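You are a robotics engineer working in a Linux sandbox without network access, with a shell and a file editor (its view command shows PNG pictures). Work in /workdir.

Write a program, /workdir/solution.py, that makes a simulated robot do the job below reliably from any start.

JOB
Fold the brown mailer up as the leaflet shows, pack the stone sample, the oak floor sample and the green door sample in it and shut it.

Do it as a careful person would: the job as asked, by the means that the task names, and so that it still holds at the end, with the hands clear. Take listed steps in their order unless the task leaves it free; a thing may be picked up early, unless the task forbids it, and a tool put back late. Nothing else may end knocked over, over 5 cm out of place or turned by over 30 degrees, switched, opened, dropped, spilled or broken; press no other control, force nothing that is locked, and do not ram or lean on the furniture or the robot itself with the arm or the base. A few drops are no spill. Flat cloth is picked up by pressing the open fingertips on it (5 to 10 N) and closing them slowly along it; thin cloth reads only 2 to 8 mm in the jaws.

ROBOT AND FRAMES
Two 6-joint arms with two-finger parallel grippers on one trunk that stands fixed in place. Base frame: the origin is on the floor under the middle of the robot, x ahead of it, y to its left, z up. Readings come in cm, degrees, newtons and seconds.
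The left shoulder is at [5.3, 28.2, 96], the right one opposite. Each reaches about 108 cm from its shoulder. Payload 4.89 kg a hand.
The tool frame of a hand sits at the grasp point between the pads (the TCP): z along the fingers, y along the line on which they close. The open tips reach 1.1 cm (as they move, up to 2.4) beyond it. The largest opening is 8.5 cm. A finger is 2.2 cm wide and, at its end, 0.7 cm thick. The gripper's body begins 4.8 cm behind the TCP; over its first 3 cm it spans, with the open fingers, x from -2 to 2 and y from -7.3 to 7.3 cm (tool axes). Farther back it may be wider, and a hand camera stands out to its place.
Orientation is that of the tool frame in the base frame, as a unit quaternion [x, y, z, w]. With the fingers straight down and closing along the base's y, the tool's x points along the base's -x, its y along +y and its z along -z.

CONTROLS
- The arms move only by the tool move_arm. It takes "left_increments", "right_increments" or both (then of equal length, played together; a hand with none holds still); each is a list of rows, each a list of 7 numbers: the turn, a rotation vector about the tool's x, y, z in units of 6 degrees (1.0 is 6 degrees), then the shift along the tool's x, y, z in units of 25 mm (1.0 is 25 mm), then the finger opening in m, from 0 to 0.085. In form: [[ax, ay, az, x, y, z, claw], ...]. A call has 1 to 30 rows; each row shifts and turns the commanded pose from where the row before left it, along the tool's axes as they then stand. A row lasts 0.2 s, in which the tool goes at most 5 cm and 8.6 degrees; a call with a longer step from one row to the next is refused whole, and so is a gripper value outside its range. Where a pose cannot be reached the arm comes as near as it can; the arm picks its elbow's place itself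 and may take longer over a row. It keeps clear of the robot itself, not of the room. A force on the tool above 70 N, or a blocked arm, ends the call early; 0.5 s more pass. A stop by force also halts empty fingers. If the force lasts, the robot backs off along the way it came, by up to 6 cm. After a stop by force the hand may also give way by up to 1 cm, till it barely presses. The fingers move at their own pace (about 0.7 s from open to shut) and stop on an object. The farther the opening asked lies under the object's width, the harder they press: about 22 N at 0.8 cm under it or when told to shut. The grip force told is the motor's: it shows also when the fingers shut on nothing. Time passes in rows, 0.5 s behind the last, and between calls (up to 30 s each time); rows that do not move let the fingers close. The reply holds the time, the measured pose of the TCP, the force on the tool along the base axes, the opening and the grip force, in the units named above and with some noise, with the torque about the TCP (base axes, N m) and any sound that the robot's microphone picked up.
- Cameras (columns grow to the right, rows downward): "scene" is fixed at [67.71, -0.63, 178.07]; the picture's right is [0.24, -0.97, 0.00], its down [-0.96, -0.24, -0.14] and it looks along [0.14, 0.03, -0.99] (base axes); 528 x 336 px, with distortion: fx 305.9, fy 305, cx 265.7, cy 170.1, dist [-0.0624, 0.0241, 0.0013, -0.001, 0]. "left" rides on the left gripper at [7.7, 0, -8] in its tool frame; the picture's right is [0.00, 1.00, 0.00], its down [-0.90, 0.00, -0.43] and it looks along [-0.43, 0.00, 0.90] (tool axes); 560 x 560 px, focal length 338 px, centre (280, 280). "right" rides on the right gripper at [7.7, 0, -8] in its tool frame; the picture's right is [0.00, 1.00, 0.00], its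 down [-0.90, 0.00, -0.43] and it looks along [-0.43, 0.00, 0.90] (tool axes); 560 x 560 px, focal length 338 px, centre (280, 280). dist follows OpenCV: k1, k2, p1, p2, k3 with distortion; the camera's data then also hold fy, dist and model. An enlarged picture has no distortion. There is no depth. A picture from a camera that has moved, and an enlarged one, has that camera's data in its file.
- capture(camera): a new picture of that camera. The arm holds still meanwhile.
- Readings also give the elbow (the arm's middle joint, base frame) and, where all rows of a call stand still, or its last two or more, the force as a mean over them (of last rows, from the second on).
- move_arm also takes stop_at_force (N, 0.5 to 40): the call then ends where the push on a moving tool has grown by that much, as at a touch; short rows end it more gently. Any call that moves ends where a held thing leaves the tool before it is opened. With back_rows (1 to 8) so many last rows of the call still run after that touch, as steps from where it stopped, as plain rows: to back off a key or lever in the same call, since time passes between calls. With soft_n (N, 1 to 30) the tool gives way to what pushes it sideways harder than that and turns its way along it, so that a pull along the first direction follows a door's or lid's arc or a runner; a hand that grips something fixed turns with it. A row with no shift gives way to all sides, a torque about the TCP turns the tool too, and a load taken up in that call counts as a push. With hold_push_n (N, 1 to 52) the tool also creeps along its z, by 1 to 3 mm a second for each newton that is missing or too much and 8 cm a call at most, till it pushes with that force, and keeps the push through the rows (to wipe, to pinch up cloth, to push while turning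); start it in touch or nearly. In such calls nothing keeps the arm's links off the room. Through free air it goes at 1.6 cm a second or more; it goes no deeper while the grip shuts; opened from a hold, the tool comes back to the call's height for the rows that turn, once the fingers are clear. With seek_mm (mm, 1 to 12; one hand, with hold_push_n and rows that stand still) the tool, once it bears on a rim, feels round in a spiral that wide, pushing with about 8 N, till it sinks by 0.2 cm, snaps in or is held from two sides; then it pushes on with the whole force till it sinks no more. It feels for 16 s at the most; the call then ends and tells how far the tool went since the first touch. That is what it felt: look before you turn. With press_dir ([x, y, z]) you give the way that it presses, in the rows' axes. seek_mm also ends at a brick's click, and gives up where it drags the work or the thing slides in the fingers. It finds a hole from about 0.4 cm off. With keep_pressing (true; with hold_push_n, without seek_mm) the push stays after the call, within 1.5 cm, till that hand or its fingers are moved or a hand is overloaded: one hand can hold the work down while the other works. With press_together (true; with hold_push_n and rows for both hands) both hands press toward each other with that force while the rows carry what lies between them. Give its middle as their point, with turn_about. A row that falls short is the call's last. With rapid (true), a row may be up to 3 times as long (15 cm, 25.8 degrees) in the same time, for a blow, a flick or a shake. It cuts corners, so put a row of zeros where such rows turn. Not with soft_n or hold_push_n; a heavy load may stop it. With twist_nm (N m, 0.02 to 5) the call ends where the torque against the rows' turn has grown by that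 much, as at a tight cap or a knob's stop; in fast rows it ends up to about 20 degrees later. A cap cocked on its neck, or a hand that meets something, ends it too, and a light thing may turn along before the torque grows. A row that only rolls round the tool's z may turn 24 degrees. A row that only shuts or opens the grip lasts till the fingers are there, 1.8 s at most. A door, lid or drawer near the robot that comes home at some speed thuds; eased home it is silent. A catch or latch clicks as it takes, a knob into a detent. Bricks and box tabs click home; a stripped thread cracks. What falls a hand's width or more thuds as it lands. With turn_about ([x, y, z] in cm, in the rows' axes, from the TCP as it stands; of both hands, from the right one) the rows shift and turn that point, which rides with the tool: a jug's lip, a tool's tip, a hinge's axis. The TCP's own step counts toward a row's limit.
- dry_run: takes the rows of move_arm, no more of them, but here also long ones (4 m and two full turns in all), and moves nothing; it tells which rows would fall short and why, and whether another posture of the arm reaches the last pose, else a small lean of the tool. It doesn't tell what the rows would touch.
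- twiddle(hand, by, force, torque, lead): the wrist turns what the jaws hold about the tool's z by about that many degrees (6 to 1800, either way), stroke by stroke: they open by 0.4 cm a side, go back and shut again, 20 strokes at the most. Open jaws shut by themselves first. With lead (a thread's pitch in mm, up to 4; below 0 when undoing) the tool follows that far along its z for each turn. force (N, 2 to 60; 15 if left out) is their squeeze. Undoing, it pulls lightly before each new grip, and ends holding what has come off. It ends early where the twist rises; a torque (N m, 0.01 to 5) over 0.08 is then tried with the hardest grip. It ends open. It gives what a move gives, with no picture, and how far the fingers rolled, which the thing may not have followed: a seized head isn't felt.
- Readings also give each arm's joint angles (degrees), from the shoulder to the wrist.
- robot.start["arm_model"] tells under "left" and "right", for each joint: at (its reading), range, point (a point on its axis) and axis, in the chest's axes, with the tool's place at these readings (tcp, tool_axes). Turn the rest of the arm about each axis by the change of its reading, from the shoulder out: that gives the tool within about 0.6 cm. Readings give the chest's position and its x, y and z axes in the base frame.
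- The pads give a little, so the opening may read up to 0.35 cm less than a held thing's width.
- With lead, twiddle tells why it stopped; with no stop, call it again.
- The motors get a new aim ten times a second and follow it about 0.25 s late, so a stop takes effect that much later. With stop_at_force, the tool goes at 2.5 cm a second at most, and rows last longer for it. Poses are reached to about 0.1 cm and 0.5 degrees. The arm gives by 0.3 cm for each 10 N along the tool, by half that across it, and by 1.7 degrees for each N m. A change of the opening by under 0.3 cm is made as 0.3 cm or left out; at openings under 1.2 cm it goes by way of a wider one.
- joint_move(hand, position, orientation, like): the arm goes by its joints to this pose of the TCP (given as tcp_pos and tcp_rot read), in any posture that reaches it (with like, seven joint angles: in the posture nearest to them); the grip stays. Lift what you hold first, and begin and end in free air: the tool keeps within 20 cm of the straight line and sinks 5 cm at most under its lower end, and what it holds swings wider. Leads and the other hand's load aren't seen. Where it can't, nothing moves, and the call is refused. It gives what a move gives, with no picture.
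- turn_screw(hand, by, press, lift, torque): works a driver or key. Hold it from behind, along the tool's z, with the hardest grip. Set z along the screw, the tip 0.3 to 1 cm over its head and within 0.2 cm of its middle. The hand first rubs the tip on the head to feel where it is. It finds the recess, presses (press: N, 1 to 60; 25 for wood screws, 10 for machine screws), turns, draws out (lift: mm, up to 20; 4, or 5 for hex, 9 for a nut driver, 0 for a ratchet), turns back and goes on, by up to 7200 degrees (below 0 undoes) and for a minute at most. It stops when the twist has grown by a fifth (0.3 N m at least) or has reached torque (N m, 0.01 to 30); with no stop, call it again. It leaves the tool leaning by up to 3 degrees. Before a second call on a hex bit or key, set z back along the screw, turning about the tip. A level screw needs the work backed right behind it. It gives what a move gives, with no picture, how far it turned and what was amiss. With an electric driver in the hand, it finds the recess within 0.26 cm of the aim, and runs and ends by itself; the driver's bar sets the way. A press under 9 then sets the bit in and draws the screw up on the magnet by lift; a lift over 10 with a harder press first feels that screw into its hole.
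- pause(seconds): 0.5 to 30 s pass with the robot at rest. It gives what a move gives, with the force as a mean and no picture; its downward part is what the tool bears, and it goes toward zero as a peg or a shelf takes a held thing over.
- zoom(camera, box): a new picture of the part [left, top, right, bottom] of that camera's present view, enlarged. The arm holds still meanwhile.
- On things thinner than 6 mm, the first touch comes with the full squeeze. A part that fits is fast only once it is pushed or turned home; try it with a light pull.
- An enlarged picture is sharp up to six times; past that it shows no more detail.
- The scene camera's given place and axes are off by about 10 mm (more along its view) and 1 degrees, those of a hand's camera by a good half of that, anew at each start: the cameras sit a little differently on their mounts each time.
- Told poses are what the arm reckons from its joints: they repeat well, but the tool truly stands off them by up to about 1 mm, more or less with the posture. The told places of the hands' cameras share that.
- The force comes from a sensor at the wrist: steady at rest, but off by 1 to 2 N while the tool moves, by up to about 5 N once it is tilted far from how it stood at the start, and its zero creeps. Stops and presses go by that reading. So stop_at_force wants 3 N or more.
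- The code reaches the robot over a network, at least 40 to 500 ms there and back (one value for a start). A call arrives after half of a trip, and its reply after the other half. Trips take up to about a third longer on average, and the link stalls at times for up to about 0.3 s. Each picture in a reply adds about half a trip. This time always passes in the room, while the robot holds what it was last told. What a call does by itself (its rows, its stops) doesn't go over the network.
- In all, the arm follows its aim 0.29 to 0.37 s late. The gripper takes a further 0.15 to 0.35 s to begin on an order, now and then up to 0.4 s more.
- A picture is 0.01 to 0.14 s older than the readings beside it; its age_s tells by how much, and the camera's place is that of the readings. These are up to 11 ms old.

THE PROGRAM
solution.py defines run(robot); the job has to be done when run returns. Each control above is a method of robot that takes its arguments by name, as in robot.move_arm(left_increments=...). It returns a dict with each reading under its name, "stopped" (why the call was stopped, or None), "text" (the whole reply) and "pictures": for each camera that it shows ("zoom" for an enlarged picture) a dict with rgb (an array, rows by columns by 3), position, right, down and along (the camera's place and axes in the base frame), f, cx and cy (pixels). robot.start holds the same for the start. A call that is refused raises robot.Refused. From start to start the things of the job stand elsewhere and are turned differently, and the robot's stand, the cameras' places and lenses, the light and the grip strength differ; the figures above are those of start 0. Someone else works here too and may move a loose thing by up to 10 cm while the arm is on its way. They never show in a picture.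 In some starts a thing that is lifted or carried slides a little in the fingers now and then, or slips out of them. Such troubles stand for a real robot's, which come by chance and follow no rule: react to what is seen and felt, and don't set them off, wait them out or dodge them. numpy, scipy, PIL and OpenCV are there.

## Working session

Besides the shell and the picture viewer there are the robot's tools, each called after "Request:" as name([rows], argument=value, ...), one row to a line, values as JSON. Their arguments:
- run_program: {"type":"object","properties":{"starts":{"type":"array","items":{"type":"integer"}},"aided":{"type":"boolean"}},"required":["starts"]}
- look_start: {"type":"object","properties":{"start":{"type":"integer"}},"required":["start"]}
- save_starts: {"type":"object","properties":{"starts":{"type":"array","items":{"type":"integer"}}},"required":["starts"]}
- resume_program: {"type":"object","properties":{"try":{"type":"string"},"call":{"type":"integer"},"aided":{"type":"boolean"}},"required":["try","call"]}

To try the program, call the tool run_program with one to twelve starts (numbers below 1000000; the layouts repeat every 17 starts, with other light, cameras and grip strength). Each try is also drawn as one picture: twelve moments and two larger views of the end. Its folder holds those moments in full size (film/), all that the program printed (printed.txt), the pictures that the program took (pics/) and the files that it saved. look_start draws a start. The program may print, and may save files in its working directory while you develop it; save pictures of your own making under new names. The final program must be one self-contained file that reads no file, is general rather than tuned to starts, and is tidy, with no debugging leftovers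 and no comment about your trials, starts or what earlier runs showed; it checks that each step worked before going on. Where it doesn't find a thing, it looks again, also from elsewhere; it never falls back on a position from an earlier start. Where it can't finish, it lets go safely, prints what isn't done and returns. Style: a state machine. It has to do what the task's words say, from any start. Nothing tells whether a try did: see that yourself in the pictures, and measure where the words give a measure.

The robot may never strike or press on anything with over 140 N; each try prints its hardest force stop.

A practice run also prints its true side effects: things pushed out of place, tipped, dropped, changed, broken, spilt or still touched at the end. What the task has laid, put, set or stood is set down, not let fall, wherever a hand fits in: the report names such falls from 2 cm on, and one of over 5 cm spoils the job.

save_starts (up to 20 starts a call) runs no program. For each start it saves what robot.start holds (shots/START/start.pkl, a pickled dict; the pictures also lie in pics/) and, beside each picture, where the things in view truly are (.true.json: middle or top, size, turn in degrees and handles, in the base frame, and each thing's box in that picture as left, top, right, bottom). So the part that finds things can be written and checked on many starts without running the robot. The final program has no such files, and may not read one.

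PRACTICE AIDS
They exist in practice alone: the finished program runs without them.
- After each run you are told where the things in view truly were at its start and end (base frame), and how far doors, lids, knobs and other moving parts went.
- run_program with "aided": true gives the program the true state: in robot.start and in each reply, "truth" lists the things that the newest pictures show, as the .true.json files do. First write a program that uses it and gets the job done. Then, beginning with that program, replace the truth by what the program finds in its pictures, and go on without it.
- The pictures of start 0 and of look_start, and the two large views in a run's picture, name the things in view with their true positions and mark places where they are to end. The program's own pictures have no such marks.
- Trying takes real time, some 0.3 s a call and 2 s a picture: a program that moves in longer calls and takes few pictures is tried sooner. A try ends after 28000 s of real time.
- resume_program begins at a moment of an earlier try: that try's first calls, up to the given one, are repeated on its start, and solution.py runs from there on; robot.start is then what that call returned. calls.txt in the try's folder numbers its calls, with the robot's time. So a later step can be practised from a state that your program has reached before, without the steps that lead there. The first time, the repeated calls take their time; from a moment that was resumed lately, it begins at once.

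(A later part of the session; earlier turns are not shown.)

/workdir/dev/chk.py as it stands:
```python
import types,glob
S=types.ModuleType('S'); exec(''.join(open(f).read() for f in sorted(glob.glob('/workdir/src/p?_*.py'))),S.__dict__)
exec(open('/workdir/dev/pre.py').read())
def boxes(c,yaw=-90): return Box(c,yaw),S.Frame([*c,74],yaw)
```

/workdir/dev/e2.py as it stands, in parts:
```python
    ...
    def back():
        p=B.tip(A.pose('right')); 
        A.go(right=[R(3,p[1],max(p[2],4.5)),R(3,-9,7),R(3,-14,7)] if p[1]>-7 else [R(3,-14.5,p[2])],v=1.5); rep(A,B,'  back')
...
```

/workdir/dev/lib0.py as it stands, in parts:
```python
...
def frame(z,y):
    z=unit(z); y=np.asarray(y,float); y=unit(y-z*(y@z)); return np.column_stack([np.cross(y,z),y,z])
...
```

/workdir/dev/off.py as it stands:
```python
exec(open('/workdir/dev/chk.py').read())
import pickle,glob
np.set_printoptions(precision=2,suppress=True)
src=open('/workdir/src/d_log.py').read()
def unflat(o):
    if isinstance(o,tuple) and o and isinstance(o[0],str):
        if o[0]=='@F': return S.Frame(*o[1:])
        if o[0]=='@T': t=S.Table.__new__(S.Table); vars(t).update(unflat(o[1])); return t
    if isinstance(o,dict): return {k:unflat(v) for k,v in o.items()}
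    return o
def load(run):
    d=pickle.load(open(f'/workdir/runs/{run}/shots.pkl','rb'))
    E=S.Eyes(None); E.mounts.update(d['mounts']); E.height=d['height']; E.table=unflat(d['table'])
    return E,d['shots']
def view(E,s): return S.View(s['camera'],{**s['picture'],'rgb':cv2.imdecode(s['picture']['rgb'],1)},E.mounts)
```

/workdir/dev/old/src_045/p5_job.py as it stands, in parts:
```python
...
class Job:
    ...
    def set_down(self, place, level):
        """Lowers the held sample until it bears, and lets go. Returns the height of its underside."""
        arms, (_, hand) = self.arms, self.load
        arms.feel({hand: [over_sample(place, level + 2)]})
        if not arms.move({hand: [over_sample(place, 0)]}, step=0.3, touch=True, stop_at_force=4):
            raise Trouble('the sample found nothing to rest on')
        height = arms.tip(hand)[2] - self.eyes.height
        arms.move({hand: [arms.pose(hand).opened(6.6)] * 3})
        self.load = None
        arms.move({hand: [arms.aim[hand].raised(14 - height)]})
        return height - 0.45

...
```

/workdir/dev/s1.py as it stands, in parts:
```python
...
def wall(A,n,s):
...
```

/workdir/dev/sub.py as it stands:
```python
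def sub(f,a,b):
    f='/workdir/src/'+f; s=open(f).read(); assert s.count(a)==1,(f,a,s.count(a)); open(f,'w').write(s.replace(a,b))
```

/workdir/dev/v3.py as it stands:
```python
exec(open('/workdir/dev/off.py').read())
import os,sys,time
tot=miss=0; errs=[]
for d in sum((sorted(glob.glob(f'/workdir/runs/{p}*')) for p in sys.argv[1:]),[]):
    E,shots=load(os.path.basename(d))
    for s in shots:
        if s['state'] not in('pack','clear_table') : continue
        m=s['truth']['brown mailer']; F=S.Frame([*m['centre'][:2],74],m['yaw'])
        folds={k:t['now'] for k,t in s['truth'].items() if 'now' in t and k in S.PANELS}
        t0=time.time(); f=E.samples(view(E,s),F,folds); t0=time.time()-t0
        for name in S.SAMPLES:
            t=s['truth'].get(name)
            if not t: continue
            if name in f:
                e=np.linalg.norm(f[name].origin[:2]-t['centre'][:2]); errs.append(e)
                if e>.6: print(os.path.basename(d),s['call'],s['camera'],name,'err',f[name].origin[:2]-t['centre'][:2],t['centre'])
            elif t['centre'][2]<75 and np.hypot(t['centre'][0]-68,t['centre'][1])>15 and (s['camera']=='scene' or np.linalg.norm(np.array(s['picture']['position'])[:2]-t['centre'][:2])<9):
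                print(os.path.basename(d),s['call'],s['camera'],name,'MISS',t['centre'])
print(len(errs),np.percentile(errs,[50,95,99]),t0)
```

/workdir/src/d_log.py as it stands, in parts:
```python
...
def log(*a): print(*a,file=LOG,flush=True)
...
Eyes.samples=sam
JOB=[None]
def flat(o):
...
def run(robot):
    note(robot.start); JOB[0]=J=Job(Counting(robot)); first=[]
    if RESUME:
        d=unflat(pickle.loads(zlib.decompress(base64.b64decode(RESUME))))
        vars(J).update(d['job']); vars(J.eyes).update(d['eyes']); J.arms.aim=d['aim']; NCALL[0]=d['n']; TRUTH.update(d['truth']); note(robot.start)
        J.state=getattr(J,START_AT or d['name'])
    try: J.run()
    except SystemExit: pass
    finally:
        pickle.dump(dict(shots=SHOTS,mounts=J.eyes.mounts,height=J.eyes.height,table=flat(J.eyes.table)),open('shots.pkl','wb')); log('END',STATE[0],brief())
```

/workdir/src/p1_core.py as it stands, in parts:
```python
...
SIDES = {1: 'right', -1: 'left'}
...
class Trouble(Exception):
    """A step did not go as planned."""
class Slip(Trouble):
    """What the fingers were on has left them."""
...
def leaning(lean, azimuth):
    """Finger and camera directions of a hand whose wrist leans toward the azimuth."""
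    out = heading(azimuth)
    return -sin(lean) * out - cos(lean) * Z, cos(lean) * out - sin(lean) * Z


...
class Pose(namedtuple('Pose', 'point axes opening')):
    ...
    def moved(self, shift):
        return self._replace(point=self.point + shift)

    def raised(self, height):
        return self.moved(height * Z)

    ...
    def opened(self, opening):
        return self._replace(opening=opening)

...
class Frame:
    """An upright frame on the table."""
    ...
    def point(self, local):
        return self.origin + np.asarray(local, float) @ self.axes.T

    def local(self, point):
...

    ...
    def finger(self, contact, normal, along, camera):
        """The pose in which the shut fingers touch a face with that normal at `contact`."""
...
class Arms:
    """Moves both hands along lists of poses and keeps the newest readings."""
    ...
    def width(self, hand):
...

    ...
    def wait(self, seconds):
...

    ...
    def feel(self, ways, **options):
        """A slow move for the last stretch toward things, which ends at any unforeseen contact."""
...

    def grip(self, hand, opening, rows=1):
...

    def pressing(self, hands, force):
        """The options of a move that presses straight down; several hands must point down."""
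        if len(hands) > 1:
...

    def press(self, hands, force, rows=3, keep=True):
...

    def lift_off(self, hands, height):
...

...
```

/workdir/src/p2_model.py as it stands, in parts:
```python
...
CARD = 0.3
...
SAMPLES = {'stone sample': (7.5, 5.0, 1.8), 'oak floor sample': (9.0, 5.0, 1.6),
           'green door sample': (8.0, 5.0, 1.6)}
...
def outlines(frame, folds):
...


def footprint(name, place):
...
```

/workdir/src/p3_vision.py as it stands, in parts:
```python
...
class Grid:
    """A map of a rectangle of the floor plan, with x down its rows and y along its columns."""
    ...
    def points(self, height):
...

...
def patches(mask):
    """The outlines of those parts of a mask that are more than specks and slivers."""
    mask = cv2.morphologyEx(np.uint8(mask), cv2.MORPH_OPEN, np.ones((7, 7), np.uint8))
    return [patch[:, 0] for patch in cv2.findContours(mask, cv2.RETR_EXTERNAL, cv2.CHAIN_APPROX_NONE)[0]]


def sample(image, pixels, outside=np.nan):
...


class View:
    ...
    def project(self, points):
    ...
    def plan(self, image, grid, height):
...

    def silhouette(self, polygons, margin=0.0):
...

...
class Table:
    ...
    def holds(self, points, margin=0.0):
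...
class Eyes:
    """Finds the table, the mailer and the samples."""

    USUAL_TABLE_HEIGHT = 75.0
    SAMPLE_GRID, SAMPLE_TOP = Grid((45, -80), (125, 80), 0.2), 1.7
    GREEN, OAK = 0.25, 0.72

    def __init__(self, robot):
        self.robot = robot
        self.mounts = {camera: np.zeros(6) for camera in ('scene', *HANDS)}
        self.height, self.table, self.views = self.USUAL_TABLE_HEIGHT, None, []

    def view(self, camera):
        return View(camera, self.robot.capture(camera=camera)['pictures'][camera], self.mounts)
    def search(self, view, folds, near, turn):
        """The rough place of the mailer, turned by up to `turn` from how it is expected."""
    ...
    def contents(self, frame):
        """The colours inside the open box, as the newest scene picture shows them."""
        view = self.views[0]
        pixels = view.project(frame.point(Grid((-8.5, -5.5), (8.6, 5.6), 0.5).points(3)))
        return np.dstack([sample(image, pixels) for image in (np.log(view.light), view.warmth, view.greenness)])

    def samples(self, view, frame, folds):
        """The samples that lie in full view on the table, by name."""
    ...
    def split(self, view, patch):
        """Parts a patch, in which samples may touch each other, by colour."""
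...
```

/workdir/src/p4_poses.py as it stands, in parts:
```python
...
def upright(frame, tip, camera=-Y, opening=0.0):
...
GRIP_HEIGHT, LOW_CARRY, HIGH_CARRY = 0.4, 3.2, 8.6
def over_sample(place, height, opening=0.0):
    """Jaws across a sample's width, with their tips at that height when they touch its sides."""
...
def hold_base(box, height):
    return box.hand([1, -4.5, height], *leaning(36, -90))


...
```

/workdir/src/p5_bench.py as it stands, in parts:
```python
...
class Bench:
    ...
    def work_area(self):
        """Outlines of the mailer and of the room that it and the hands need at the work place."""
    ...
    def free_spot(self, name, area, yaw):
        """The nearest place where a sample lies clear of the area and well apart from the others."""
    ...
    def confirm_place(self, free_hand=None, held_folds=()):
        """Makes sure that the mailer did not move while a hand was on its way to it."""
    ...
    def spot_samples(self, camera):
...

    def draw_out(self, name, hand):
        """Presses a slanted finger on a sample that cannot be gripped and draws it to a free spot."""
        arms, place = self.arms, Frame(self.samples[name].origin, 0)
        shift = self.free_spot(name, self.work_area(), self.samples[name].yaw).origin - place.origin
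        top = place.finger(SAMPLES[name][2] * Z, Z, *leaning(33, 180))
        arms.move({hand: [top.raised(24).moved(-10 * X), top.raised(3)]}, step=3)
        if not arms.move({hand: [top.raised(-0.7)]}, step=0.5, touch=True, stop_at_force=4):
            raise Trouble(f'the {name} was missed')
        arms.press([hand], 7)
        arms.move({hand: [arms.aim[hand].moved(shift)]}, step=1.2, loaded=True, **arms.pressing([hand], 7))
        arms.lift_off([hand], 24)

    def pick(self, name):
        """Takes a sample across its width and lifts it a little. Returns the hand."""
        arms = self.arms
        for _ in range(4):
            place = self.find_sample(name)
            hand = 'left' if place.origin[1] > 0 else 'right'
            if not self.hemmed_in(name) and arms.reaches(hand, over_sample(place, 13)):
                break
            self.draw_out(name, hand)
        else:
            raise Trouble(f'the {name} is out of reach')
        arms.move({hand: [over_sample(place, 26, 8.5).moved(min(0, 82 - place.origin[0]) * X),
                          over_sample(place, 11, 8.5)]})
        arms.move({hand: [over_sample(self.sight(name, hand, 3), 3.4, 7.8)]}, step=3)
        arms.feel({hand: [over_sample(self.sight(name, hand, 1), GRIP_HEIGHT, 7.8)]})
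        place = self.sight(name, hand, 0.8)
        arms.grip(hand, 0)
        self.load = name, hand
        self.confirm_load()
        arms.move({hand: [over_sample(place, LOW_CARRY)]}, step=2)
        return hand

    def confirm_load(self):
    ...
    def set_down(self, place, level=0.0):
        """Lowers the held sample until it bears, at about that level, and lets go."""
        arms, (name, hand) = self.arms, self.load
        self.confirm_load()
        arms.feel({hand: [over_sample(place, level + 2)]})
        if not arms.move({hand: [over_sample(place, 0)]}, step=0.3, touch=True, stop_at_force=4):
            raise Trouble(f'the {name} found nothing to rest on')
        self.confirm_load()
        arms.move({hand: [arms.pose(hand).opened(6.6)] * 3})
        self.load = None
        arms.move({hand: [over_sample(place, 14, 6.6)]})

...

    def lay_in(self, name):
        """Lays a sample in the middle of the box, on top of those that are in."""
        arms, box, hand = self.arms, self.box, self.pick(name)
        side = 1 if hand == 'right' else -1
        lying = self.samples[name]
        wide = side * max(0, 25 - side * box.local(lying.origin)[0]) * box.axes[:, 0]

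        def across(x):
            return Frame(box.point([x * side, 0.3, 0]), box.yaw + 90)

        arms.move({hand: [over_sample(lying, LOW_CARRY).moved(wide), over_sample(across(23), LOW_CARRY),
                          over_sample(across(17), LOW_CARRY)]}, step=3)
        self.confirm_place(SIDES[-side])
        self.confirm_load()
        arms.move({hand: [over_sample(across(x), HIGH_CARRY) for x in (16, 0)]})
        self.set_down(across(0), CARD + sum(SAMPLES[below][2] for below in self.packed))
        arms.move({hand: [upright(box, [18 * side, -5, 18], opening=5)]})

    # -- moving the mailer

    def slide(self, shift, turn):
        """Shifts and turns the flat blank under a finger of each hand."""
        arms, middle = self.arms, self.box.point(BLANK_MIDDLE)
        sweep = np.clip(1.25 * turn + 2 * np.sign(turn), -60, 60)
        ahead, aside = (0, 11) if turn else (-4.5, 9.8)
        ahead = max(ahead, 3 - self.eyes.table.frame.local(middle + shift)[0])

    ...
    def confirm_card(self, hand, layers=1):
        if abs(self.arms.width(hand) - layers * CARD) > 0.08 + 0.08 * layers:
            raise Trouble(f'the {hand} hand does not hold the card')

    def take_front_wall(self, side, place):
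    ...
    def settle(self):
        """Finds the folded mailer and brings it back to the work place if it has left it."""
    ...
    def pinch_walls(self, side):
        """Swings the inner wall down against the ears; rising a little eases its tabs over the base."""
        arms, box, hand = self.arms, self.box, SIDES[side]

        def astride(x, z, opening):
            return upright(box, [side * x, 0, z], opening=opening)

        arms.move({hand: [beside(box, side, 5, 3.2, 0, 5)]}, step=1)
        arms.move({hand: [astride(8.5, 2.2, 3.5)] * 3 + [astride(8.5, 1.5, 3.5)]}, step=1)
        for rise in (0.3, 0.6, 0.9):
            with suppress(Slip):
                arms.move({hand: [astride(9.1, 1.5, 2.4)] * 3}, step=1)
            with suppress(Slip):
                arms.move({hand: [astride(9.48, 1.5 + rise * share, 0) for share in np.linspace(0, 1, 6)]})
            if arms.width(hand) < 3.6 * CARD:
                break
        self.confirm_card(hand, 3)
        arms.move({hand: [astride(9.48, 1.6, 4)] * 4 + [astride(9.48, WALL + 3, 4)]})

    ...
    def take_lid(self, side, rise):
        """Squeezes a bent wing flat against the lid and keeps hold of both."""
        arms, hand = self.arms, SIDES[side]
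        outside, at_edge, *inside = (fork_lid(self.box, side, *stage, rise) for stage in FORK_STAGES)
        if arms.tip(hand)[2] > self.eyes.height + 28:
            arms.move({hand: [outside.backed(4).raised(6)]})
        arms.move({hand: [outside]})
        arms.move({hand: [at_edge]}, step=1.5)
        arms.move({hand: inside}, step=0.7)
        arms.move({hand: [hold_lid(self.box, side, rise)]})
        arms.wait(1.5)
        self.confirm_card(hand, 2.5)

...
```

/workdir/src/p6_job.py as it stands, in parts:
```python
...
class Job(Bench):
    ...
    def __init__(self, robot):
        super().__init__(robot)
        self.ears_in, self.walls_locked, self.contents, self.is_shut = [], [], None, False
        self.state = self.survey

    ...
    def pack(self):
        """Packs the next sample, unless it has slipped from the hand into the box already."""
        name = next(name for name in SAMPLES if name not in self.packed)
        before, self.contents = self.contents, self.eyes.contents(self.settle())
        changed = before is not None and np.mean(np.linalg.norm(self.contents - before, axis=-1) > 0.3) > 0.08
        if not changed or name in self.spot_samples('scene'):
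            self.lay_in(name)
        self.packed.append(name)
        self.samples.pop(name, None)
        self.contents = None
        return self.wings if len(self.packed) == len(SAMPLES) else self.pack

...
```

```bash
cd /workdir; dev/sm 049; grep -h CAL runs/049_*/log.txt | sed 's/.*edge/edge/'; for r in 45 62 36 41; do echo == $r; grep -E -B5 '^TROUBLE' runs/049_start$r/log.txt | grep -vE '^(SAMPLES|--)' | cut -c1-180; done
```

```text
049_start35 TR[the stone sample is not where it was;] set[0.4 0.4 0.5 0.8 2.5 4.1 ] clk4 tuck116 0thud END shutL=87 li=91R=88tufl=88
049_start36 TR[the oak floor sample is not where it was;the oak floor sample found nothing to rest on;] set[0.4 0.4 0.8 2.5 4.2 ] clk4 tuck116 0thud END shutL=86 li=91R=88tufl=88
049_start37 TR[] set[0.5 0.5 0.7 2.5 4.1 ] clk4 tuck116 0thud END shutL=87 li=91R=86tufl=88
049_start38 TR[the oak floor sample is not where it was;] set[0.7 2.6 4.1 ] clk4 tuck115 0thud END shutL=85 li=91R=89tufl=88
049_start41 TR[the back wall does not stay up;] set[0.4 0.8 2.5 4.1 ] clk4 tuck116 0thud END shutL=90 li=91R=86tufl=88
049_start42 TR[] set[0.5 0.7 2.5 4.1 ] clk4 tuck113 0thud END shutL=88 li=91R=86tufl=88
049_start45 TR[stopped in row 5 (right hand): the held thing left t;] set[0.3 0.7 2.5 4.1 ] clk4 tuck115 0thud END shutL=88 li=91R=86tufl=88
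049_start46 TR[the oak floor sample is not in the hand;] set[0.4 0.7 2.6 4.1 ] clk4 tuck116 0thud END shutL=85 li=91R=88tufl=88
049_start50 TR[] set[0.3 0.7 2.5 4.1 ] clk4 tuck116 0thud END shutL=86 li=91R=88tufl=88
049_start62 TR[the left hand does not hold the card;] set[0.4 0.7 2.5 4.1 ] clk4 tuck116 0thud END shutL=86 li=91R=86tufl=88
edge 57.14 -0.1 [-68.45  60.51]
edge 56.86 -0.2 [-53.4   75.53]
edge 56.87 0.3 [-68.54  60.36]
edge 61.95 0.0 [-68.5   60.48]
edge 61.93 -0.4 [-57.94  70.72]
edge 62.17 -0.1 [-58.46  70.51]
edge 66.89 0.2 [-73.51  55.43]
edge 57.08 -0.2 [-58.44  70.53]
edge 56.98 0.0 [-68.51  60.47]
edge 67.03 0.0 [-73.5   55.48]
== 45
#333 554s bend_wing:1357    
#334 559s bend_wing:1359 r[16.8 5 18.2]F[-5 -1 2]w3.99  Rliwi=64  
#335 561s take_lid:1368 r[14.2 7.3 13.9]F[-5 0 3]w3.99    
#336 562s take_lid:1369 r[8.7 7.3 14]F[-4 0 3]w3.99 box[0.2 0]2 li=-18 Rliwi=101  
#337 564s take_lid:1370 r[5.8 8 13.7]F[-3 0 3]w1.65 box[0 0]1 Rliwi=157 STOP:the held thing left the tool; the commanded pose is now the measured o 
TROUBLE stopped in row 5 (right hand): the held thing left the tool
== 62
LOOK wings 2 [74.3 2.9] -90.1 err [0.1 -0.1] -0.1 n 644 Rbaea=82/90 Lbaea=82/90
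#319 495s take_wing:1346 l[-12.1 8.6 14.1]F[1 3 1]w8.52    
LOOK wings 1 [74.3 2.9] -89.6 err [0.1 -0.1] 0.4 n 385 Rbaea=83/90 Lbaea=82/90
#322 499s take_wing:1346 r[12.2 8.6 14.1]F[2 2 0]w8.52    
#323 500s take_wing:1349 l[-10.9 8.5 13.4]F[1 3 1]w1.75 r[11 8.4 13.5]F[2 2 1]w0.29  Rliwi=-0  
TROUBLE the left hand does not hold the card
== 36
#41 42s pick:1069 r[33.4 6.6 12]F[-1 1 0]w8.52    
#43 43s pick:1071 r[33.5 6.8 4.3]F[-1 1 0]w7.83    
TROUBLE the oak floor sample is not where it was
#60 60s pick:1074 r[33.6 6.8 0.4]F[-1 0 0]w5.01    
#61 61s pick:1077 r[33.5 6.8 3.2]F[-1 1 -1]w5.01  oak@[68.1, -26.8, 77.6]-146  
#62 63s clear_tab:1480 r[42.7 10.3 3.2]F[-1 0 -1]w5.01  oak@[68.0, -36.6, 77.6]-180  
#63 64s set_down:1089 r[42.5 10.3 2]F[-1 0 -1]w5.01  oak@[68.1, -36.5, 76.4]180  
#64 66s set_down:1090 r[42.5 10.3 0.1]F[-1 0 0]w5.01  oak@[68.1, -36.5, 74.8]180  
TROUBLE the oak floor sample found nothing to rest on
== 41
#119 163s crease_ba:1238 r[4.9 26 25.9]F[0 -1 0]w0.0 box[-0.9 0.5]6 frwa=15 Lbaea=-1  
#120 165s unpin_bas:1163 l[1 -4.5 8.1]F[0 -2 -1]w0.0  bawa=33 frwa=18 Louwa=0  
#121 166s unpin_bas:1164 l[2 -16 24]F[0 -1 0]w0.0    
#122 169s rest:957 l[8.3 -29.7 36]F[1 0 0]w0.0 r[7.1 32 36]F[1 -1 0]w0.0    
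LOOK back_wall 2 [68.8 0.3] -174.5 err [0.3 -0.1] 0.5 n 149
TROUBLE the back wall does not stay up
```

```bash
cd /workdir; dev/lg 049_start36 38 60 | grep -E 'SAMPLES|pick|TROU'; dev/lg 049_start38 | cut -c1-400; grep -B4 TROUBLE runs/049_start38/log.txt runs/049_start35/log.txt runs/049_start46/log.txt | cut -d/ -f3- | cut -c1-170; echo; dev/lg 049_start41 94 160
```

```text
#41 42s pick:1069 r[33.4 6.6 12]F[-1 1 0]w8.52    
SAMPLES right oak [68.1 -26.8] err [0 0] -0
#43 43s pick:1071 r[33.5 6.8 4.3]F[-1 1 0]w7.83    
SAMPLES right
TROUBLE the oak floor sample is not where it was
SAMPLES scene sto [89.3 48] err [0 -0.1] -2 gre [72.5 36.4] err [-0.1 0] 0 oak [67.9 -26.6] err [-0.2 0.2] -2
SAMPLES scene sto [89.4 47.9] err [0.1 -0.2] 1 gre [72.6 36.4] err [0 0] 0 oak [67.9 -26.6] err [-0.2 0.2] -2
#54 54s pick:1069 r[33.5 6.4 11.9]F[0 0 1]w8.52    
SAMPLES right oak [68 -26.8] err [-0.1 0] -0
#56 56s pick:1071 r[33.5 6.8 4.1]F[0 0 0]w7.8    
SAMPLES right oak [68 -26.9] err [-0.1 -0.1] 0
#58 58s pick:1072 r[33.6 6.8 1.1]F[-1 0 0]w7.8    
SAMPLES right oak [68 -26.8] err [-0.1 0] -0
#60 60s pick:1074 r[33.6 6.8 0.4]F[-1 0 0]w5.01    
survey #0;clear_table #14;align #19;back_wall #77;front_wall #108;ears #121;ears #147;side_wall #172;#198 click;side_wall #207;#229 click;pack #237;pack #259;TROUBLE the oak floor sample is not where it was;pack #272;pack #294;#302 509s draw_out:1052 l[-21.8 30.7 2.1]F[1 -1 0]w0.0   STOP:the force ;wings #325;shut #352;END shut bawa=91 frwa=89 Lbaea=90 Lfrea=90 Linwa=85 Lliwi=103 Louwa=90 Lwato=94
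log.txt-#266 457s pick:1069 r[40.5 5 12]F[-1 -1 0]w8.51    
log.txt-SAMPLES right oak [73.6 -37.6] err [-0.1 0] 1
log.txt-#268 459s pick:1071 r[40.5 4.8 4.1]F[0 0 0]w7.84  oak@[71.0, -42.6, 74.8]-30  
log.txt-SAMPLES right
log.txt:TROUBLE the oak floor sample is not where it was
--
log.txt-#62 73s pick:1069 l[-19 -21.3 12]F[0 0 0]w8.47    
log.txt-SAMPLES left gre [82 29.3] err [-0.3 -0.2] 1 sto [64 22.8] err [0.1 0] 0
log.txt-#64 75s pick:1071 l[-19 -21.2 4.1]F[0 0 0]w7.8  sto@[69.4, 21.0, 74.9]-174  
log.txt-SAMPLES left sto [69.4 20.8] err [-0.5 0] -0
log.txt:TROUBLE the stone sample is not where it was
--
log.txt-SAMPLES right oak [71.9 -33.2] err [0.1 0] 0
log.txt-#28 26s pick:1074 r[33.2 -8.5 0.4]F[0 0 0]w5.0    
log.txt-#29 27s pick:1077 r[33.1 -8.5 3.2]F[0 -1 -1]w5.0  oak@[71.9, -33.1, 77.5]102  
log.txt-#30 30s clear_tab:1480 r[36.3 -9.1 3.1]F[0 0 0]w4.32  oak@[72.1, -36.6, 74.9]-171  
log.txt:TROUBLE the oak floor sample is not in the hand

#94 117s rest:957 l[8.6 -29.7 36]F[1 0 0]w0.0 r[6.4 32 36]F[1 -1 0]w0.0 box[-0.2 0.4]1   
LOOK align 2 [67.6 1] 178.8 err [0.1 0.4] -0.2 n 363
STATE back_wall #97
LOOK back_wall 2 [67.6 1] 178.8 err [0.1 0.4] -0.2 n 366
#101 122s pin_base:1157 l[1.1 -4.4 3]F[0 -2 1]w0.0 box[0.1 0.4]0   
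#102 124s pin_base:1158 l[1 -4.5 0.8]F[1 -1 4]w0.0    
#103 125s pin_base:1159 l[1 -4.5 0.7]F[10 -1 33]w0.0    
LOOK back_wall 1 [67.7 1] 178.8 err [0.2 0.4] -0.2 n 227
#106 129s lift_lid:1219 r[15 24.6 4.9]F[1 -1 0]w0.0    
#107 132s lift_lid:1220 r[15 24.5 -2]F[2 -1 0]w0.0    
#108 135s lift_lid:1221 r[12 20 -1.7]F[4 3 -1]w0.0 box[-0.1 0.4]0 bawa=2 li=2 Rliwi=4  
#109 139s lift_lid:1222 r[10.8 -3.2 10.6]F[6 3 0]w0.0 box[-0.2 -0.7]1 bawa=82 frwa=34 Louwa=5 Rbaea=32 Rliwi=11  
#110 142s lift_lid:1223    
#111 144s lift_lid:1224 r[11.4 17 8]F[2 -1 0]w0.0 box[-0.7 0.9]5 bawa=38 frwa=14 Louwa=2 Rbaea=15 Rliwi=2  
#112 146s crease_ba:1229 r[7.4 9.6 2.7]F[3 1 -1]w0.0  bawa=47 li=-1  
#113 148s crease_ba:1230 r[2 3.7 4.5]F[9 19 9]w0.0 box[-0.6 -0.5]5 bawa=85 frwa=38 Lbaea=-4 Louwa=4  
#114 150s crease_ba:1232 r[0.9 2.6 4.5]F[7 10 1]w0.0 box[-0.7 -0.7]5 bawa=62 Lbaea=-2  
#115 151s crease_ba:1232 r[0.9 2 5]F[12 29 19]w0.0 box[-0.7 -1]6 bawa=68 frwa=44  
#116 152s crease_ba:1232 r[1 2 5]F[13 45 36]w0.0 box[-0.7 -1.2]6 bawa=76 Lbaea=-4  
#117 156s crease_ba:1235    
#118 161s crease_ba:1236 r[6.4 8.6 3.4]F[2 -1 0]w0.0 box[-0.9 0.3]6 bawa=40 frwa=17  
#119 163s crease_ba:1238 r[4.9 26 25.9]F[0 -1 0]w0.0 box[-0.9 0.5]6 frwa=15 Lbaea=-1  
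#120 165s unpin_bas:1163 l[1 -4.5 8.1]F[0 -2 -1]w0.0  bawa=33 frwa=18 Louwa=0  
#121 166s unpin_bas:1164 l[2 -16 24]F[0 -1 0]w0.0    
#122 169s rest:957 l[8.3 -29.7 36]F[1 0 0]w0.0 r[7.1 32 36]F[1 -1 0]w0.0    
LOOK back_wall 2 [68.8 0.3] -174.5 err [0.3 -0.1] 0.5 n 149
TROUBLE the back wall does not stay up
STATE back_wall #125
LOOK back_wall 2 [68.8 0.3] -174.2 err [0.3 -0.1] 0.8 n 148
STATE align #128
LOOK align 2 [68.8 0.2] -174.2 err [0.3 -0.2] 0.8 n 148
#132 175s slide:1146 l[-0.3 -5.1 18]F[0 1 0]w0.0 r[0.1 17 18.1]F[0 0 0]w0.0 box[0.3 -0.2]-1   
#133 177s slide:1147 l[-0.1 -5 3.1]F[0 1 1]w0.0 r[0.3 17 3]F[0 0 0]w0.0 box[0.3 0]-1 bawa=28  
#134 178s slide:1148 l[-0.2 -5 0.7]F[0 1 2]w0.0 r[0.1 17.1 0.7]F[0 0 2]w0.0  bawa=6  
LOOK align 0 [68.7 0.4] -175.2 err [0.2 0.1] -0.2 n 84
#136 180s slide:1150 l[-0.2 -5.1 0.1]F[0 -1 12]w0.0 r[0.2 17 0.1]F[3 0 16]w0.0 box[0.3 -0.2]-1 bawa=-0  
#137 182s slide:1151 l[0.1 -5.6 0.1]F[-2 4 18]w0.0 r[4 15.9 0.1]F[-7 4 17]w0.0 box[1 -0.8]-6   
#138 184s slide:1152 l[0.3 -5.7 11.1]F[0 1 1]w0.0 r[4.2 15.9 11.2]F[0 0 0]w0.0 box[1.1 -0.8]-7 bawa=8  
#139 187s rest:957 l[8.5 -29.7 36]F[1 0 0]w0.0 r[6.3 32.2 36]F[1 -1 0]w0.0 box[-0.3 0]1   
LOOK align 2 [68 0.8] 179.9 err [0.4 -0.1] 0.9 n 197
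#143 191s slide:1146 l[0.4 -5.1 17.9]F[0 1 0]w0.0 r[-0.1 16.9 18.1]F[0 0 0]w0.0 box[0.4 -0.1]-1   
#144 192s slide:1147 l[0.2 -5.1 3]F[0 1 0]w0.0 r[-0.2 17 3]F[0 0 0]w0.0    
#145 194s slide:1148 l[0.2 -4.9 0.7]F[0 1 0]w0.0 r[-0.3 17 0.7]F[0 -1 1]w0.0  bawa=6  
LOOK align 0 [67.8 1] 179.6 err [0.2 0.1] 0.6 n 87
#147 195s slide:1150 l[0.2 -5 0.1]F[5 -2 18]w0.0 r[-0.3 17 0.1]F[3 1 13]w0.0  bawa=-0  
#148 197s slide:1151 l[0.5 -5.1 0.1]F[-3 2 17]w0.0 r[0.7 16.9 0.1]F[-9 1 16]w0.0 box[0.7 -0.2]-1   
#149 200s slide:1152 l[0.6 -5 11.2]F[0 0 1]w0.0 r[1 16.9 11.2]F[1 0 0]w0.0  bawa=6  
#150 202s rest:957 l[8.4 -29.6 36.1]F[0 -1 0]w0.0 r[6.3 32.3 35.9]F[1 0 0]w0.0 box[0.1 0]1   
LOOK align 2 [67.6 1.1] 178.7 err [0.4 0.1] -0.3 n 210
STATE back_wall #153
LOOK back_wall 2 [67.6 1.1] 178.7 err [0.4 0.1] -0.3 n 212
#157 207s pin_base:1157 l[1.3 -4.4 2.9]F[0 -1 0]w0.0 box[0.4 0.1]0   
#158 209s pin_base:1158 l[1 -4.5 0.8]F[0 -1 1]w0.0    
#159 210s pin_base:1159 l[1 -4.5 0.7]F[8 -2 32]w0.0 box[0.4 0.1]-1   
LOOK back_wall 1 [67.4 0.7] -179.9 err [0.2 -0.3] 2.1 n 143
```

```bash
cd /workdir; python3 - <<'E'
import glob,re
for f in sorted(glob.glob('runs/04[589]_*/log.txt')):
    L=open(f).read().split('\n'); box=None; out=[]; on=False; fr=0; ba=[]; pin=None;F=0
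    for l in L:
        m=re.search(r'box\[(.*?)\](-?\d+)',l)
        if m: box=m.group(0)
        if l.startswith('STATE'):
            if on and pin: out.append(f"{pin} frwa{fr} bawa{max(ba,default=0)}>{ba[-1] if ba else 0} F{F:.0f} end {box}")
            on='back_wall' in l; fr=0; ba=[]; pin=None;F=0
        if on:
            if 'pin_base' in l and 'unpin' not in l: pin=box+' '+re.search(r'l\[.*?\]F\[.*?\]',l).group(0)
            if l.startswith('#'):
                for v in re.findall(r'frwa=(-?\d+)',l): fr=max(fr,int(v))
                ba+=[int(v) for v in re.findall(r'bawa=(-?\d+)',l)]
                m=re.search(r'r\[.*?\]F\[(.*?)\]',l)
                if m: F=max(F,sum(float(x)**2 for x in m.group(1).split())**.5)
    print(f[5:16],' | '.join(out))
E
```

```text
045_start0/ 
045_start1/ 
045_start11 
045_start2/ 
045_start3/ 
045_start4/ 
045_start7/ 
045_start8/ 
048_start34 box[0.3 0.1]-0 l[1 -4.6 0.9]F[9 -2 34] frwa0 bawa2>0 F3 end box[0.1 -0.2]-0 | box[0.2 0.1]1 l[0.9 -4.5 0.9]F[9 -2 34] frwa2 bawa161>94 F29 end box[0 0]-0
048_start39 box[0 0]0 l[1 -4.5 0.6]F[8 -1 32] frwa2 bawa161>94 F26 end box[-0.2 0]0
048_start40 box[0.1 0.3]-0 l[0.9 -4.5 0.7]F[7 -3 34] frwa2 bawa160>94 F34 end box[-0.1 0.1]-0
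048_start43 box[0 0.2]0 l[0.9 -4.5 0.5]F[8 -1 32] frwa2 bawa161>93 F28 end box[-0.1 0.1]-1
048_start44 box[0 -0.1]0 l[1 -4.6 0.7]F[9 -1 33] frwa2 bawa161>93 F26 end box[0 -0.1]0
048_start45 
048_start46 box[0.2 0]1 l[1 -4.5 0.9]F[8 -4 35] frwa2 bawa161>93 F29 end box[0.1 -0.1]-0
048_start47 box[0.2 -0.2]-0 l[1.1 -4.7 0.9]F[7 -3 36] frwa2 bawa161>93 F27 end box[0 -0.3]-1
048_start48 box[0.1 0.3]-0 l[1 -4.5 0.9]F[8 0 33] frwa2 bawa160>94 F31 end box[-0.1 0.2]-0
048_start49 box[0.2 0.2]1 l[1.1 -4.5 0.7]F[9 0 33] frwa2 bawa161>93 F27 end box[0 0.1]-0
048_start50 
048_start62 
049_start35 box[0.3 0.1]0 l[1 -4.5 0.6]F[8 1 34] frwa2 bawa161>93 F27 end box[0.1 -0.1]0
049_start36 box[0 0.1]0 l[1 -4.5 0.8]F[6 0 34] frwa2 bawa161>93 F27 end box[-0.1 0]-1
049_start37 box[0 0]0 l[1 -4.6 0.7]F[7 -1 34] frwa2 bawa161>93 F28 end box[-0.1 -0.1]-1
049_start38 box[0 0]-0 l[1 -4.5 0.8]F[10 0 32] frwa2 bawa161>93 F28 end box[0 0]-0
049_start41 box[0.1 0.4]0 l[1 -4.5 0.7]F[10 -1 33] frwa44 bawa85>33 F59 end box[-0.9 0.5]6 | box[0.4 0.1]-1 l[1 -4.5 0.7]F[8 -2 32] frwa0 bawa161>93 F25 end box[0.2 -0.1]-1
049_start42 box[0.2 0.1]1 l[1 -4.5 0.7]F[7 -4 32] frwa2 bawa161>94 F29 end box[0.1 0]1
049_start45 box[0 0.1]-0 l[0.9 -4.5 0.7]F[8 -2 34] frwa2 bawa161>93 F26 end box[-0.2 0.1]-0
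049_start46 box[0.3 0]-0 l[0.9 -4.5 0.9]F[9 -3 35] frwa2 bawa160>93 F31 end box[0.1 0]-0
049_start50 box[0.1 -0.1]-0 l[1.1 -4.5 0.8]F[9 0 35] frwa2 bawa161>94 F25 end box[-0.1 -0.2]-0
049_start62 box[0.2 0]0 l[1 -4.5 0.7]F[6 0 32] frwa2 bawa160>92 F26 end box[0 0]0
```

```bash
cd /workdir; cat > /tmp/b.py <<'E'
exec(open('/workdir/dev/off.py').read())
ims=[]
E,shots=load('049_start36'); s=[s for s in shots if s['call']==44][0]; v=view(E,s)
im=cv2.imdecode(s['picture']['rgb'],1)[...,::-1]
other=(np.hypot(v.warmth,v.greenness)>.27)&(v.light>.12)
cv2.imwrite('/tmp/v.png',np.hstack([im,np.dstack([np.uint8(other)*255]*3)]))
E
python3 /tmp/b.py
```

```text
(no output)
```

View /tmp/v.png

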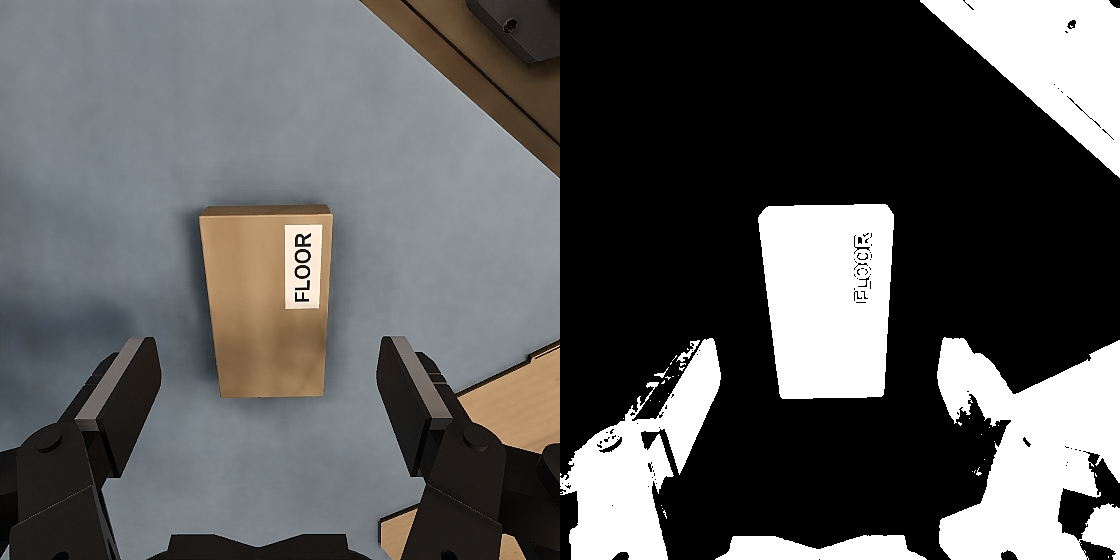

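```bash
cd /workdir; cat > /tmp/b.py <<'E'
exec(open('/workdir/dev/off.py').read())
E,shots=load('049_start36')
for c in (42,44,55,57,59):
  s=[s for s in shots if s['call']==c][0]; v=view(E,s)
  t=s['truth']['oak floor sample']; m=v.silhouette([S.footprint('oak floor sample',S.Frame([*t['centre'][:2],75.6],t['yaw']))])
  print(c,np.percentile(v.warmth[m],[10,50,90]),np.median(v.light[m]),v.table.mean())
  mm=s['truth']['brown mailer']
  print(E.samples(v,S.Frame([*mm['centre'][:2],74],mm['yaw']),{}).keys())
E
python3 /tmp/b.py; python3 dev/v3.py 049 | tail -30
```

```text
42 [0.36 0.9  0.95] 1.1125864 0.60477996
dict_keys(['oak floor sample'])
44 [0.37 0.95 1.02] 0.97660464 0.688412
dict_keys([])
55 [0.37 0.9  0.95] 1.1090367 0.59918046
dict_keys(['oak floor sample'])
57 [0.38 0.95 1.02] 0.9664429 0.6904337
dict_keys(['oak floor sample'])
59 [0.38 0.97 1.07] 0.89872646 0.7017985
dict_keys(['oak floor sample'])
049_start35 43 left stone sample MISS [63.9, 22.8, 74.9]
049_start35 45 left stone sample MISS [63.9, 22.8, 74.9]
049_start35 47 left stone sample MISS [63.9, 22.8, 74.9]
049_start35 324 scene green door sample MISS [82.3, 29.5, 74.8]
049_start36 44 right oak floor sample MISS [68.1, -26.8, 74.8]
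049_start38 18 right green door sample err [-0.38 -0.54] [98.5, 25.0, 74.8]
049_start41 38 right oak floor sample err [ 6.2 95.8] [85.1, -35.1, 74.8]
049_start41 315 right oak floor sample err [-11.4 100.5] [85.1, -35.1, 74.8]
049_start41 374 right oak floor sample err [22.42 57.66] [68.5, 3.0, 76.9]
049_start45 253 left green door sample MISS [75.2, 49.0, 74.8]
049_start45 255 left green door sample MISS [75.2, 49.0, 74.8]
049_start45 257 left green door sample MISS [75.2, 49.0, 74.8]
049_start50 37 scene stone sample err [ 0.  -0.6] [63.4, 36.6, 74.9]
049_start50 40 scene stone sample err [ 0.  -0.6] [63.4, 36.6, 74.9]
049_start50 269 scene stone sample err [ 0.  -0.6] [63.4, 36.6, 74.9]
049_start50 272 scene stone sample err [ 0.  -0.6] [63.4, 36.6, 74.9]
049_start62 253 left green door sample MISS [74.9, 48.5, 74.8]
049_start62 255 left green door sample MISS [74.9, 48.5, 74.8]
049_start62 257 left green door sample MISS [74.9, 48.5, 74.8]
049_start62 261 scene green door sample MISS [74.9, 48.5, 74.8]
604 [0.22 0.46 0.6 ] 0.1397695541381836
```

```bash
cd /workdir; cat > /tmp/b.py <<'E'
exec(open('/workdir/dev/off.py').read())
ims=[]
for run,c in (('049_start36',44),('049_start36',57),('049_start35',45),('049_start45',255)):
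  E,shots=load(run); s=[s for s in shots if s['call']==c][0]; v=view(E,s)
  mm=s['truth']['brown mailer']; F=S.Frame([*mm['centre'][:2],74],mm['yaw'])
  grid,top=E.SAMPLE_GRID,E.height+1.7
  other=np.float32((np.hypot(v.warmth,v.greenness)>.27)&(v.light>.12)&~v.silhouette(S.outlines(F,{}),2.5))
  solid=(v.plan(other,grid,E.height)>.5)&(v.plan(other,grid,top)>.5)&E.table.holds(grid.points(top),.8)
  im=S.sample(cv2.imdecode(s['picture']['rgb'],1)[...,::-1].copy(),v.project(grid.points(top)),0); im[solid]=im[solid]//2+[0,0,120]
  for p in S.patches(solid):
    cv2.polylines(im,[p],True,(0,255,0)); print(c,round(cv2.contourArea(p)*.04),np.array(cv2.minAreaRect(p)[1])*.2)
  y=int((v.told_place[1]+80)/.2); ims.append(np.pad(im,((0,0),(200,200),(0,0)))[:,y+25:y+375])
cv2.imwrite('/tmp/v.png',np.hstack(ims))
E
python3 /tmp/b.py
```

```text
44 27 [9.4  4.24]
44 5 [3.4 1.8]
44 33 [8.75 4.88]
57 25 [8.98 4.09]
57 6 [3.6 2. ]
57 3 [1.4 2.4]
57 33 [8.65 4.88]
45 49 [16.18  5.69]
45 33 [7.59 4.83]
45 55 [ 5.89 17.46]
45 22 [5. 5.]
255 33 [5.   7.37]
255 1 [1.2 1.2]
255 5 [2.6 2.6]
```

View /tmp/v.png

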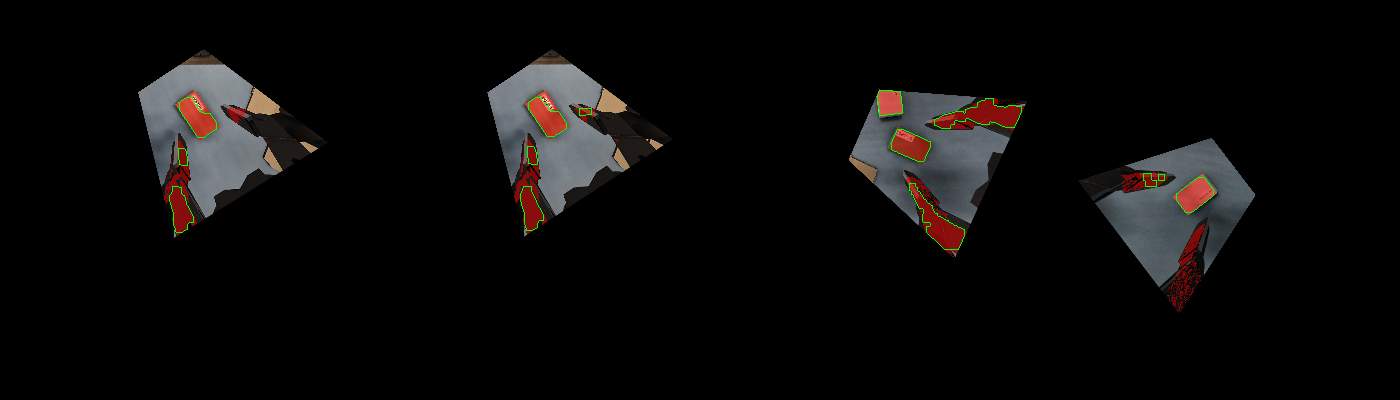

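```bash
cd /workdir; cat > /tmp/e.py <<'E'
import sys; sys.path.insert(0,'/workdir/dev')
from sub import sub
sub('p3_vision.py','''    mask = cv2.morphologyEx(np.uint8(mask), cv2.MORPH_OPEN, np.ones((7, 7), np.uint8))
    return [patch[:, 0] for patch in cv2.findContours(mask, cv2.RETR_EXTERNAL, cv2.CHAIN_APPROX_NONE)[0]]
''','''    def contours(image):
        return cv2.findContours(image, cv2.RETR_EXTERNAL, cv2.CHAIN_APPROX_NONE)[0]

    mask = np.uint8(mask)
    cv2.drawContours(mask, contours(mask), -1, 1, cv2.FILLED)
    return [patch[:, 0] for patch in contours(cv2.morphologyEx(mask, cv2.MORPH_OPEN, np.ones((7, 7), np.uint8)))]
''')
sub('p3_vision.py','''        pixels = view.project(frame.point(Grid((-8.5, -5.5), (8.6, 5.6), 0.5).points(3)))
        return np.dstack([sample(image, pixels) for image in (np.log(view.light), view.warmth, view.greenness)])
''','''        pixels = view.project(frame.point(self.INSIDE.points(3)))
        return np.dstack([sample(image, pixels) for image in (np.log(view.light), view.warmth, view.greenness)])

    def newcomer(self, before, after):
        """How far to the right of the box's middle its contents have changed, if they have."""
        changed = np.linalg.norm(after - before, axis=-1) > 0.3
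        return np.median(self.INSIDE.places[changed, 0]) if changed.mean() > 0.08 else None
''')
sub('p3_vision.py','''    GREEN, OAK =''','''    INSIDE = Grid((-8.5, -5.5), (8.6, 5.6), 0.5)
    GREEN, OAK =''')
sub('p4_poses.py','box.hand([1, -4.5, height]','box.hand([1, -4.1, height]')
sub('p5_bench.py','''        if abs(self.arms.width(hand) - layers * CARD) > 0.08 + 0.08 * layers:
            raise Trouble(f'the {hand} hand does not hold the card')
''','''        """Checks the width of the jaws, and once more if they may still be on their way."""
        for _ in range(2):
            if abs(self.arms.width(hand) - layers * CARD) < 0.08 + 0.08 * layers:
                return
            self.arms.wait(1)
        raise Trouble(f'the {hand} hand does not hold the card')
''')
sub('p5_bench.py','''        arms.move({hand: inside}, step=0.7)
''','''        with suppress(Slip):
            arms.move({hand: inside}, step=0.7)
''')
sub('p5_bench.py','''        if not arms.move({hand: [over_sample(place, 0)]}, step=0.3, touch=True, stop_at_force=4):
            raise Trouble(f'the {name} found nothing to rest on')
''','''        arms.move({hand: [over_sample(place, 0)]}, step=0.3, touch=True, stop_at_force=4)
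''')
sub('p5_bench.py','''        arms, (name, hand) = self.arms, self.load
        self.confirm_load()
        arms.feel(''','''        arms, (_, hand) = self.arms, self.load
        self.confirm_load()
        arms.feel(''')
s=open('/workdir/src/p5_bench.py').read()
a=s.index("    def draw_out"); b=s.index("    def pick(")
s=s[:a]+'''    def draw(self, hand, on_top, shift):
        """Lowers the shut fingers until they press on a sample, and draws it along."""
        arms = self.arms
        if not arms.move({hand: [on_top.raised(-0.7)]}, step=0.5, touch=True, stop_at_force=4):
            raise Trouble('the finger has missed the sample')
        arms.press([hand], 7)
        arms.move({hand: [arms.aim[hand].moved(shift)]}, step=1.2, loaded=True, **arms.pressing([hand], 7))
        arms.lift_off([hand], 20)

    def draw_out(self, name, hand):
        """Draws a sample that cannot be gripped where it lies to a free spot."""
        place = self.samples[name]
        shift = self.free_spot(name, self.work_area(), place.yaw).origin - place.origin
        on_top = Frame(place.origin, 0).finger(SAMPLES[name][2] * Z, Z, *leaning(33, 180))
        self.arms.move({hand: [on_top.raised(24).moved(-10 * X), on_top.raised(3)]}, step=3)
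        self.draw(hand, on_top, shift)

'''+s[b:]
a=s.index("    def lay_in"); b=s.index("    # -- moving the mailer")
s=s[:a]+'''    def crosswise(self, x):
        """A sample's place in or beside the box, with its length from front to back."""
        return Frame(self.box.point([x, 0.3, 0]), self.box.yaw + 90)

    def stack_height(self):
        return CARD + sum(SAMPLES[name][2] for name in self.packed)

    def stack(self, side):
        self.set_down(self.crosswise(0), self.stack_height())
        self.arms.move({SIDES[side]: [upright(self.box, [18 * side, -5, 18], opening=5)]})

    def lay_in(self, name):
        """Lays a sample in the middle of the box, on top of those that are in."""
        arms, box, hand = self.arms, self.box, self.pick(name)
        side = 1 if hand == 'right' else -1
        lying = self.samples[name]
        wide = side * max(0, 25 - side * box.local(lying.origin)[0]) * box.axes[:, 0]
        arms.move({hand: [over_sample(lying, LOW_CARRY).moved(wide)]
                   + [over_sample(self.crosswise(side * x), LOW_CARRY) for x in (23, 17)]}, step=3)
        self.confirm_place(SIDES[-side])
        self.confirm_load()
        arms.move({hand: [over_sample(self.crosswise(side * x), HIGH_CARRY) for x in (16, 0)]})
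        self.stack(side)

    def restack(self, name, x):
        """Lays a sample anew that has fallen into the box, or at least draws it off the side wall."""
        arms, box, side = self.arms, self.box, 1 if x > 0 else -1
        hand, level = SIDES[side], self.stack_height()
        if abs(x) > 2.5:
            on_top = upright(box, [side * min(abs(x), 6), 0.3, CARD + SAMPLES[name][2]])
            arms.move({hand: [on_top.raised(20), on_top.raised(7)]})
            self.draw(hand, on_top, -side * (1.5 if self.packed else abs(x)) * box.axes[:, 0])
            if self.packed:
                return
            x = 0
        place = self.crosswise(np.clip(x, -1, 1))
        arms.move({hand: [over_sample(place, height, 8.2) for height in (20, HIGH_CARRY)]})
        arms.feel({hand: [over_sample(place, level + GRIP_HEIGHT, 8.2)]})
        arms.grip(hand, 0)
        self.load = name, hand
        self.confirm_load()
        arms.move({hand: [over_sample(place, level + 2)]}, step=1)
        self.stack(side)

'''+s[b:]
open('/workdir/src/p5_bench.py','w').write(s)
sub('p6_job.py','''        """Packs the next sample, unless it has slipped from the hand into the box already."""
        name = next(name for name in SAMPLES if name not in self.packed)
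        before, self.contents = self.contents, self.eyes.contents(self.settle())
        changed = before is not None and np.mean(np.linalg.norm(self.contents - before, axis=-1) > 0.3) > 0.08
        if not changed or name in self.spot_samples('scene'):
            self.lay_in(name)
        self.packed.append(name)
        self.samples.pop(name, None)
        self.contents = None
''','''        """Packs the next sample, which may have slipped from the hand into the box already."""
        name = next(name for name in SAMPLES if name not in self.packed)
        contents = self.eyes.contents(self.settle())
        fallen_at = self.eyes.newcomer(self.contents.get(name, contents), contents)
        if fallen_at is None or name in self.spot_samples('scene'):
            self.contents[name] = contents
            self.lay_in(name)
        elif name not in self.restacked:
            self.restacked.append(name)
            self.restack(name, fallen_at)
        self.packed.append(name)
        self.samples.pop(name, None)
''')
sub('p6_job.py','''        self.ears_in, self.walls_locked, self.contents, self.is_shut = [], [], None, False
''','''        self.ears_in, self.walls_locked, self.is_shut = [], [], False
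        self.contents, self.restacked = {}, []
''')
sub('d_log.py','''JOB=[None]''','''_new=Eyes.newcomer
def new(self,a,b):
    v=_new(self,a,b)
    if a is not b: log('NOTE newcomer',v,(np.linalg.norm(a-b,axis=-1)>.3).mean().round(2))
    return v
Eyes.newcomer=new
JOB=[None]''')
sub('d_log.py',"vars(J).update(d['job']);","vars(J).update({k:v for k,v in d['job'].items() if not(k=='contents' and not isinstance(v,dict))});")
E
python3 /tmp/e.py; python3 dev/v3.py 049_start36 048_start46 049_start38 049_start35| tail -12
cat > dev/inj2.py <<'E'
_move=Arms.move
def move(self,ways,*a,**k):
    J=JOB[0]; fn=traceback.extract_stack()[-2].name
    if fn=='lay_in' and J.load and DROPS[J.load[0]] and len(ways[J.load[1]])==2:
        h=J.load[1]; x,z=DROPS[J.load[0]].pop(0); side=1 if h=='right' else -1
        p=over_sample(J.crosswise(x*side),z)
        _move(self,{h:[ways[h][0],over_sample(J.crosswise(x*side),8.6),p]},step=3); _move(self,{h:[p.opened(7)]*3}); _move(self,{h:[p]})
        raise Slip('INJECTED drop')
    return _move(self,ways,*a,**k)
Arms.move=move
E
(cat dev/inj2.py; echo "DROPS={'stone sample':[(4.5,8.6)],'oak floor sample':[(0.7,8.6)],'green door sample':[(-0.5,8.6)]}") > /tmp/inj.py; dev/lg 049_start42 | cut -c1-300
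```

```text
048_start46 328 left green door sample err [-0.1  0.9] [81.1, 34.9, 74.8]
048_start46 340 left green door sample err [-0.1  0.9] [81.1, 34.9, 74.8]
049_start38 18 right green door sample err [-0.38 -0.54] [98.5, 25.0, 74.8]
049_start35 43 left stone sample MISS [63.9, 22.8, 74.9]
049_start35 45 left stone sample MISS [63.9, 22.8, 74.9]
049_start35 47 left stone sample MISS [63.9, 22.8, 74.9]
049_start35 324 scene green door sample MISS [82.3, 29.5, 74.8]
323 [0.22 0.36 0.5 ] 0.0519564151763916
survey #0;clear_table #14;clear_table #34;align #39;back_wall #86;front_wall #117;ears #130;ears #156;side_wall #181;#206 click;side_wall #215;#237 click;pack #245;pack #267;pack #290;wings #313;shut #340;END shut bawa=91 frwa=89 Lbaea=90 Lfrea=90 Linwa=88 Lliwi=103 Louwa=90 Lwato=91 li=91 Rbaea=90 
```

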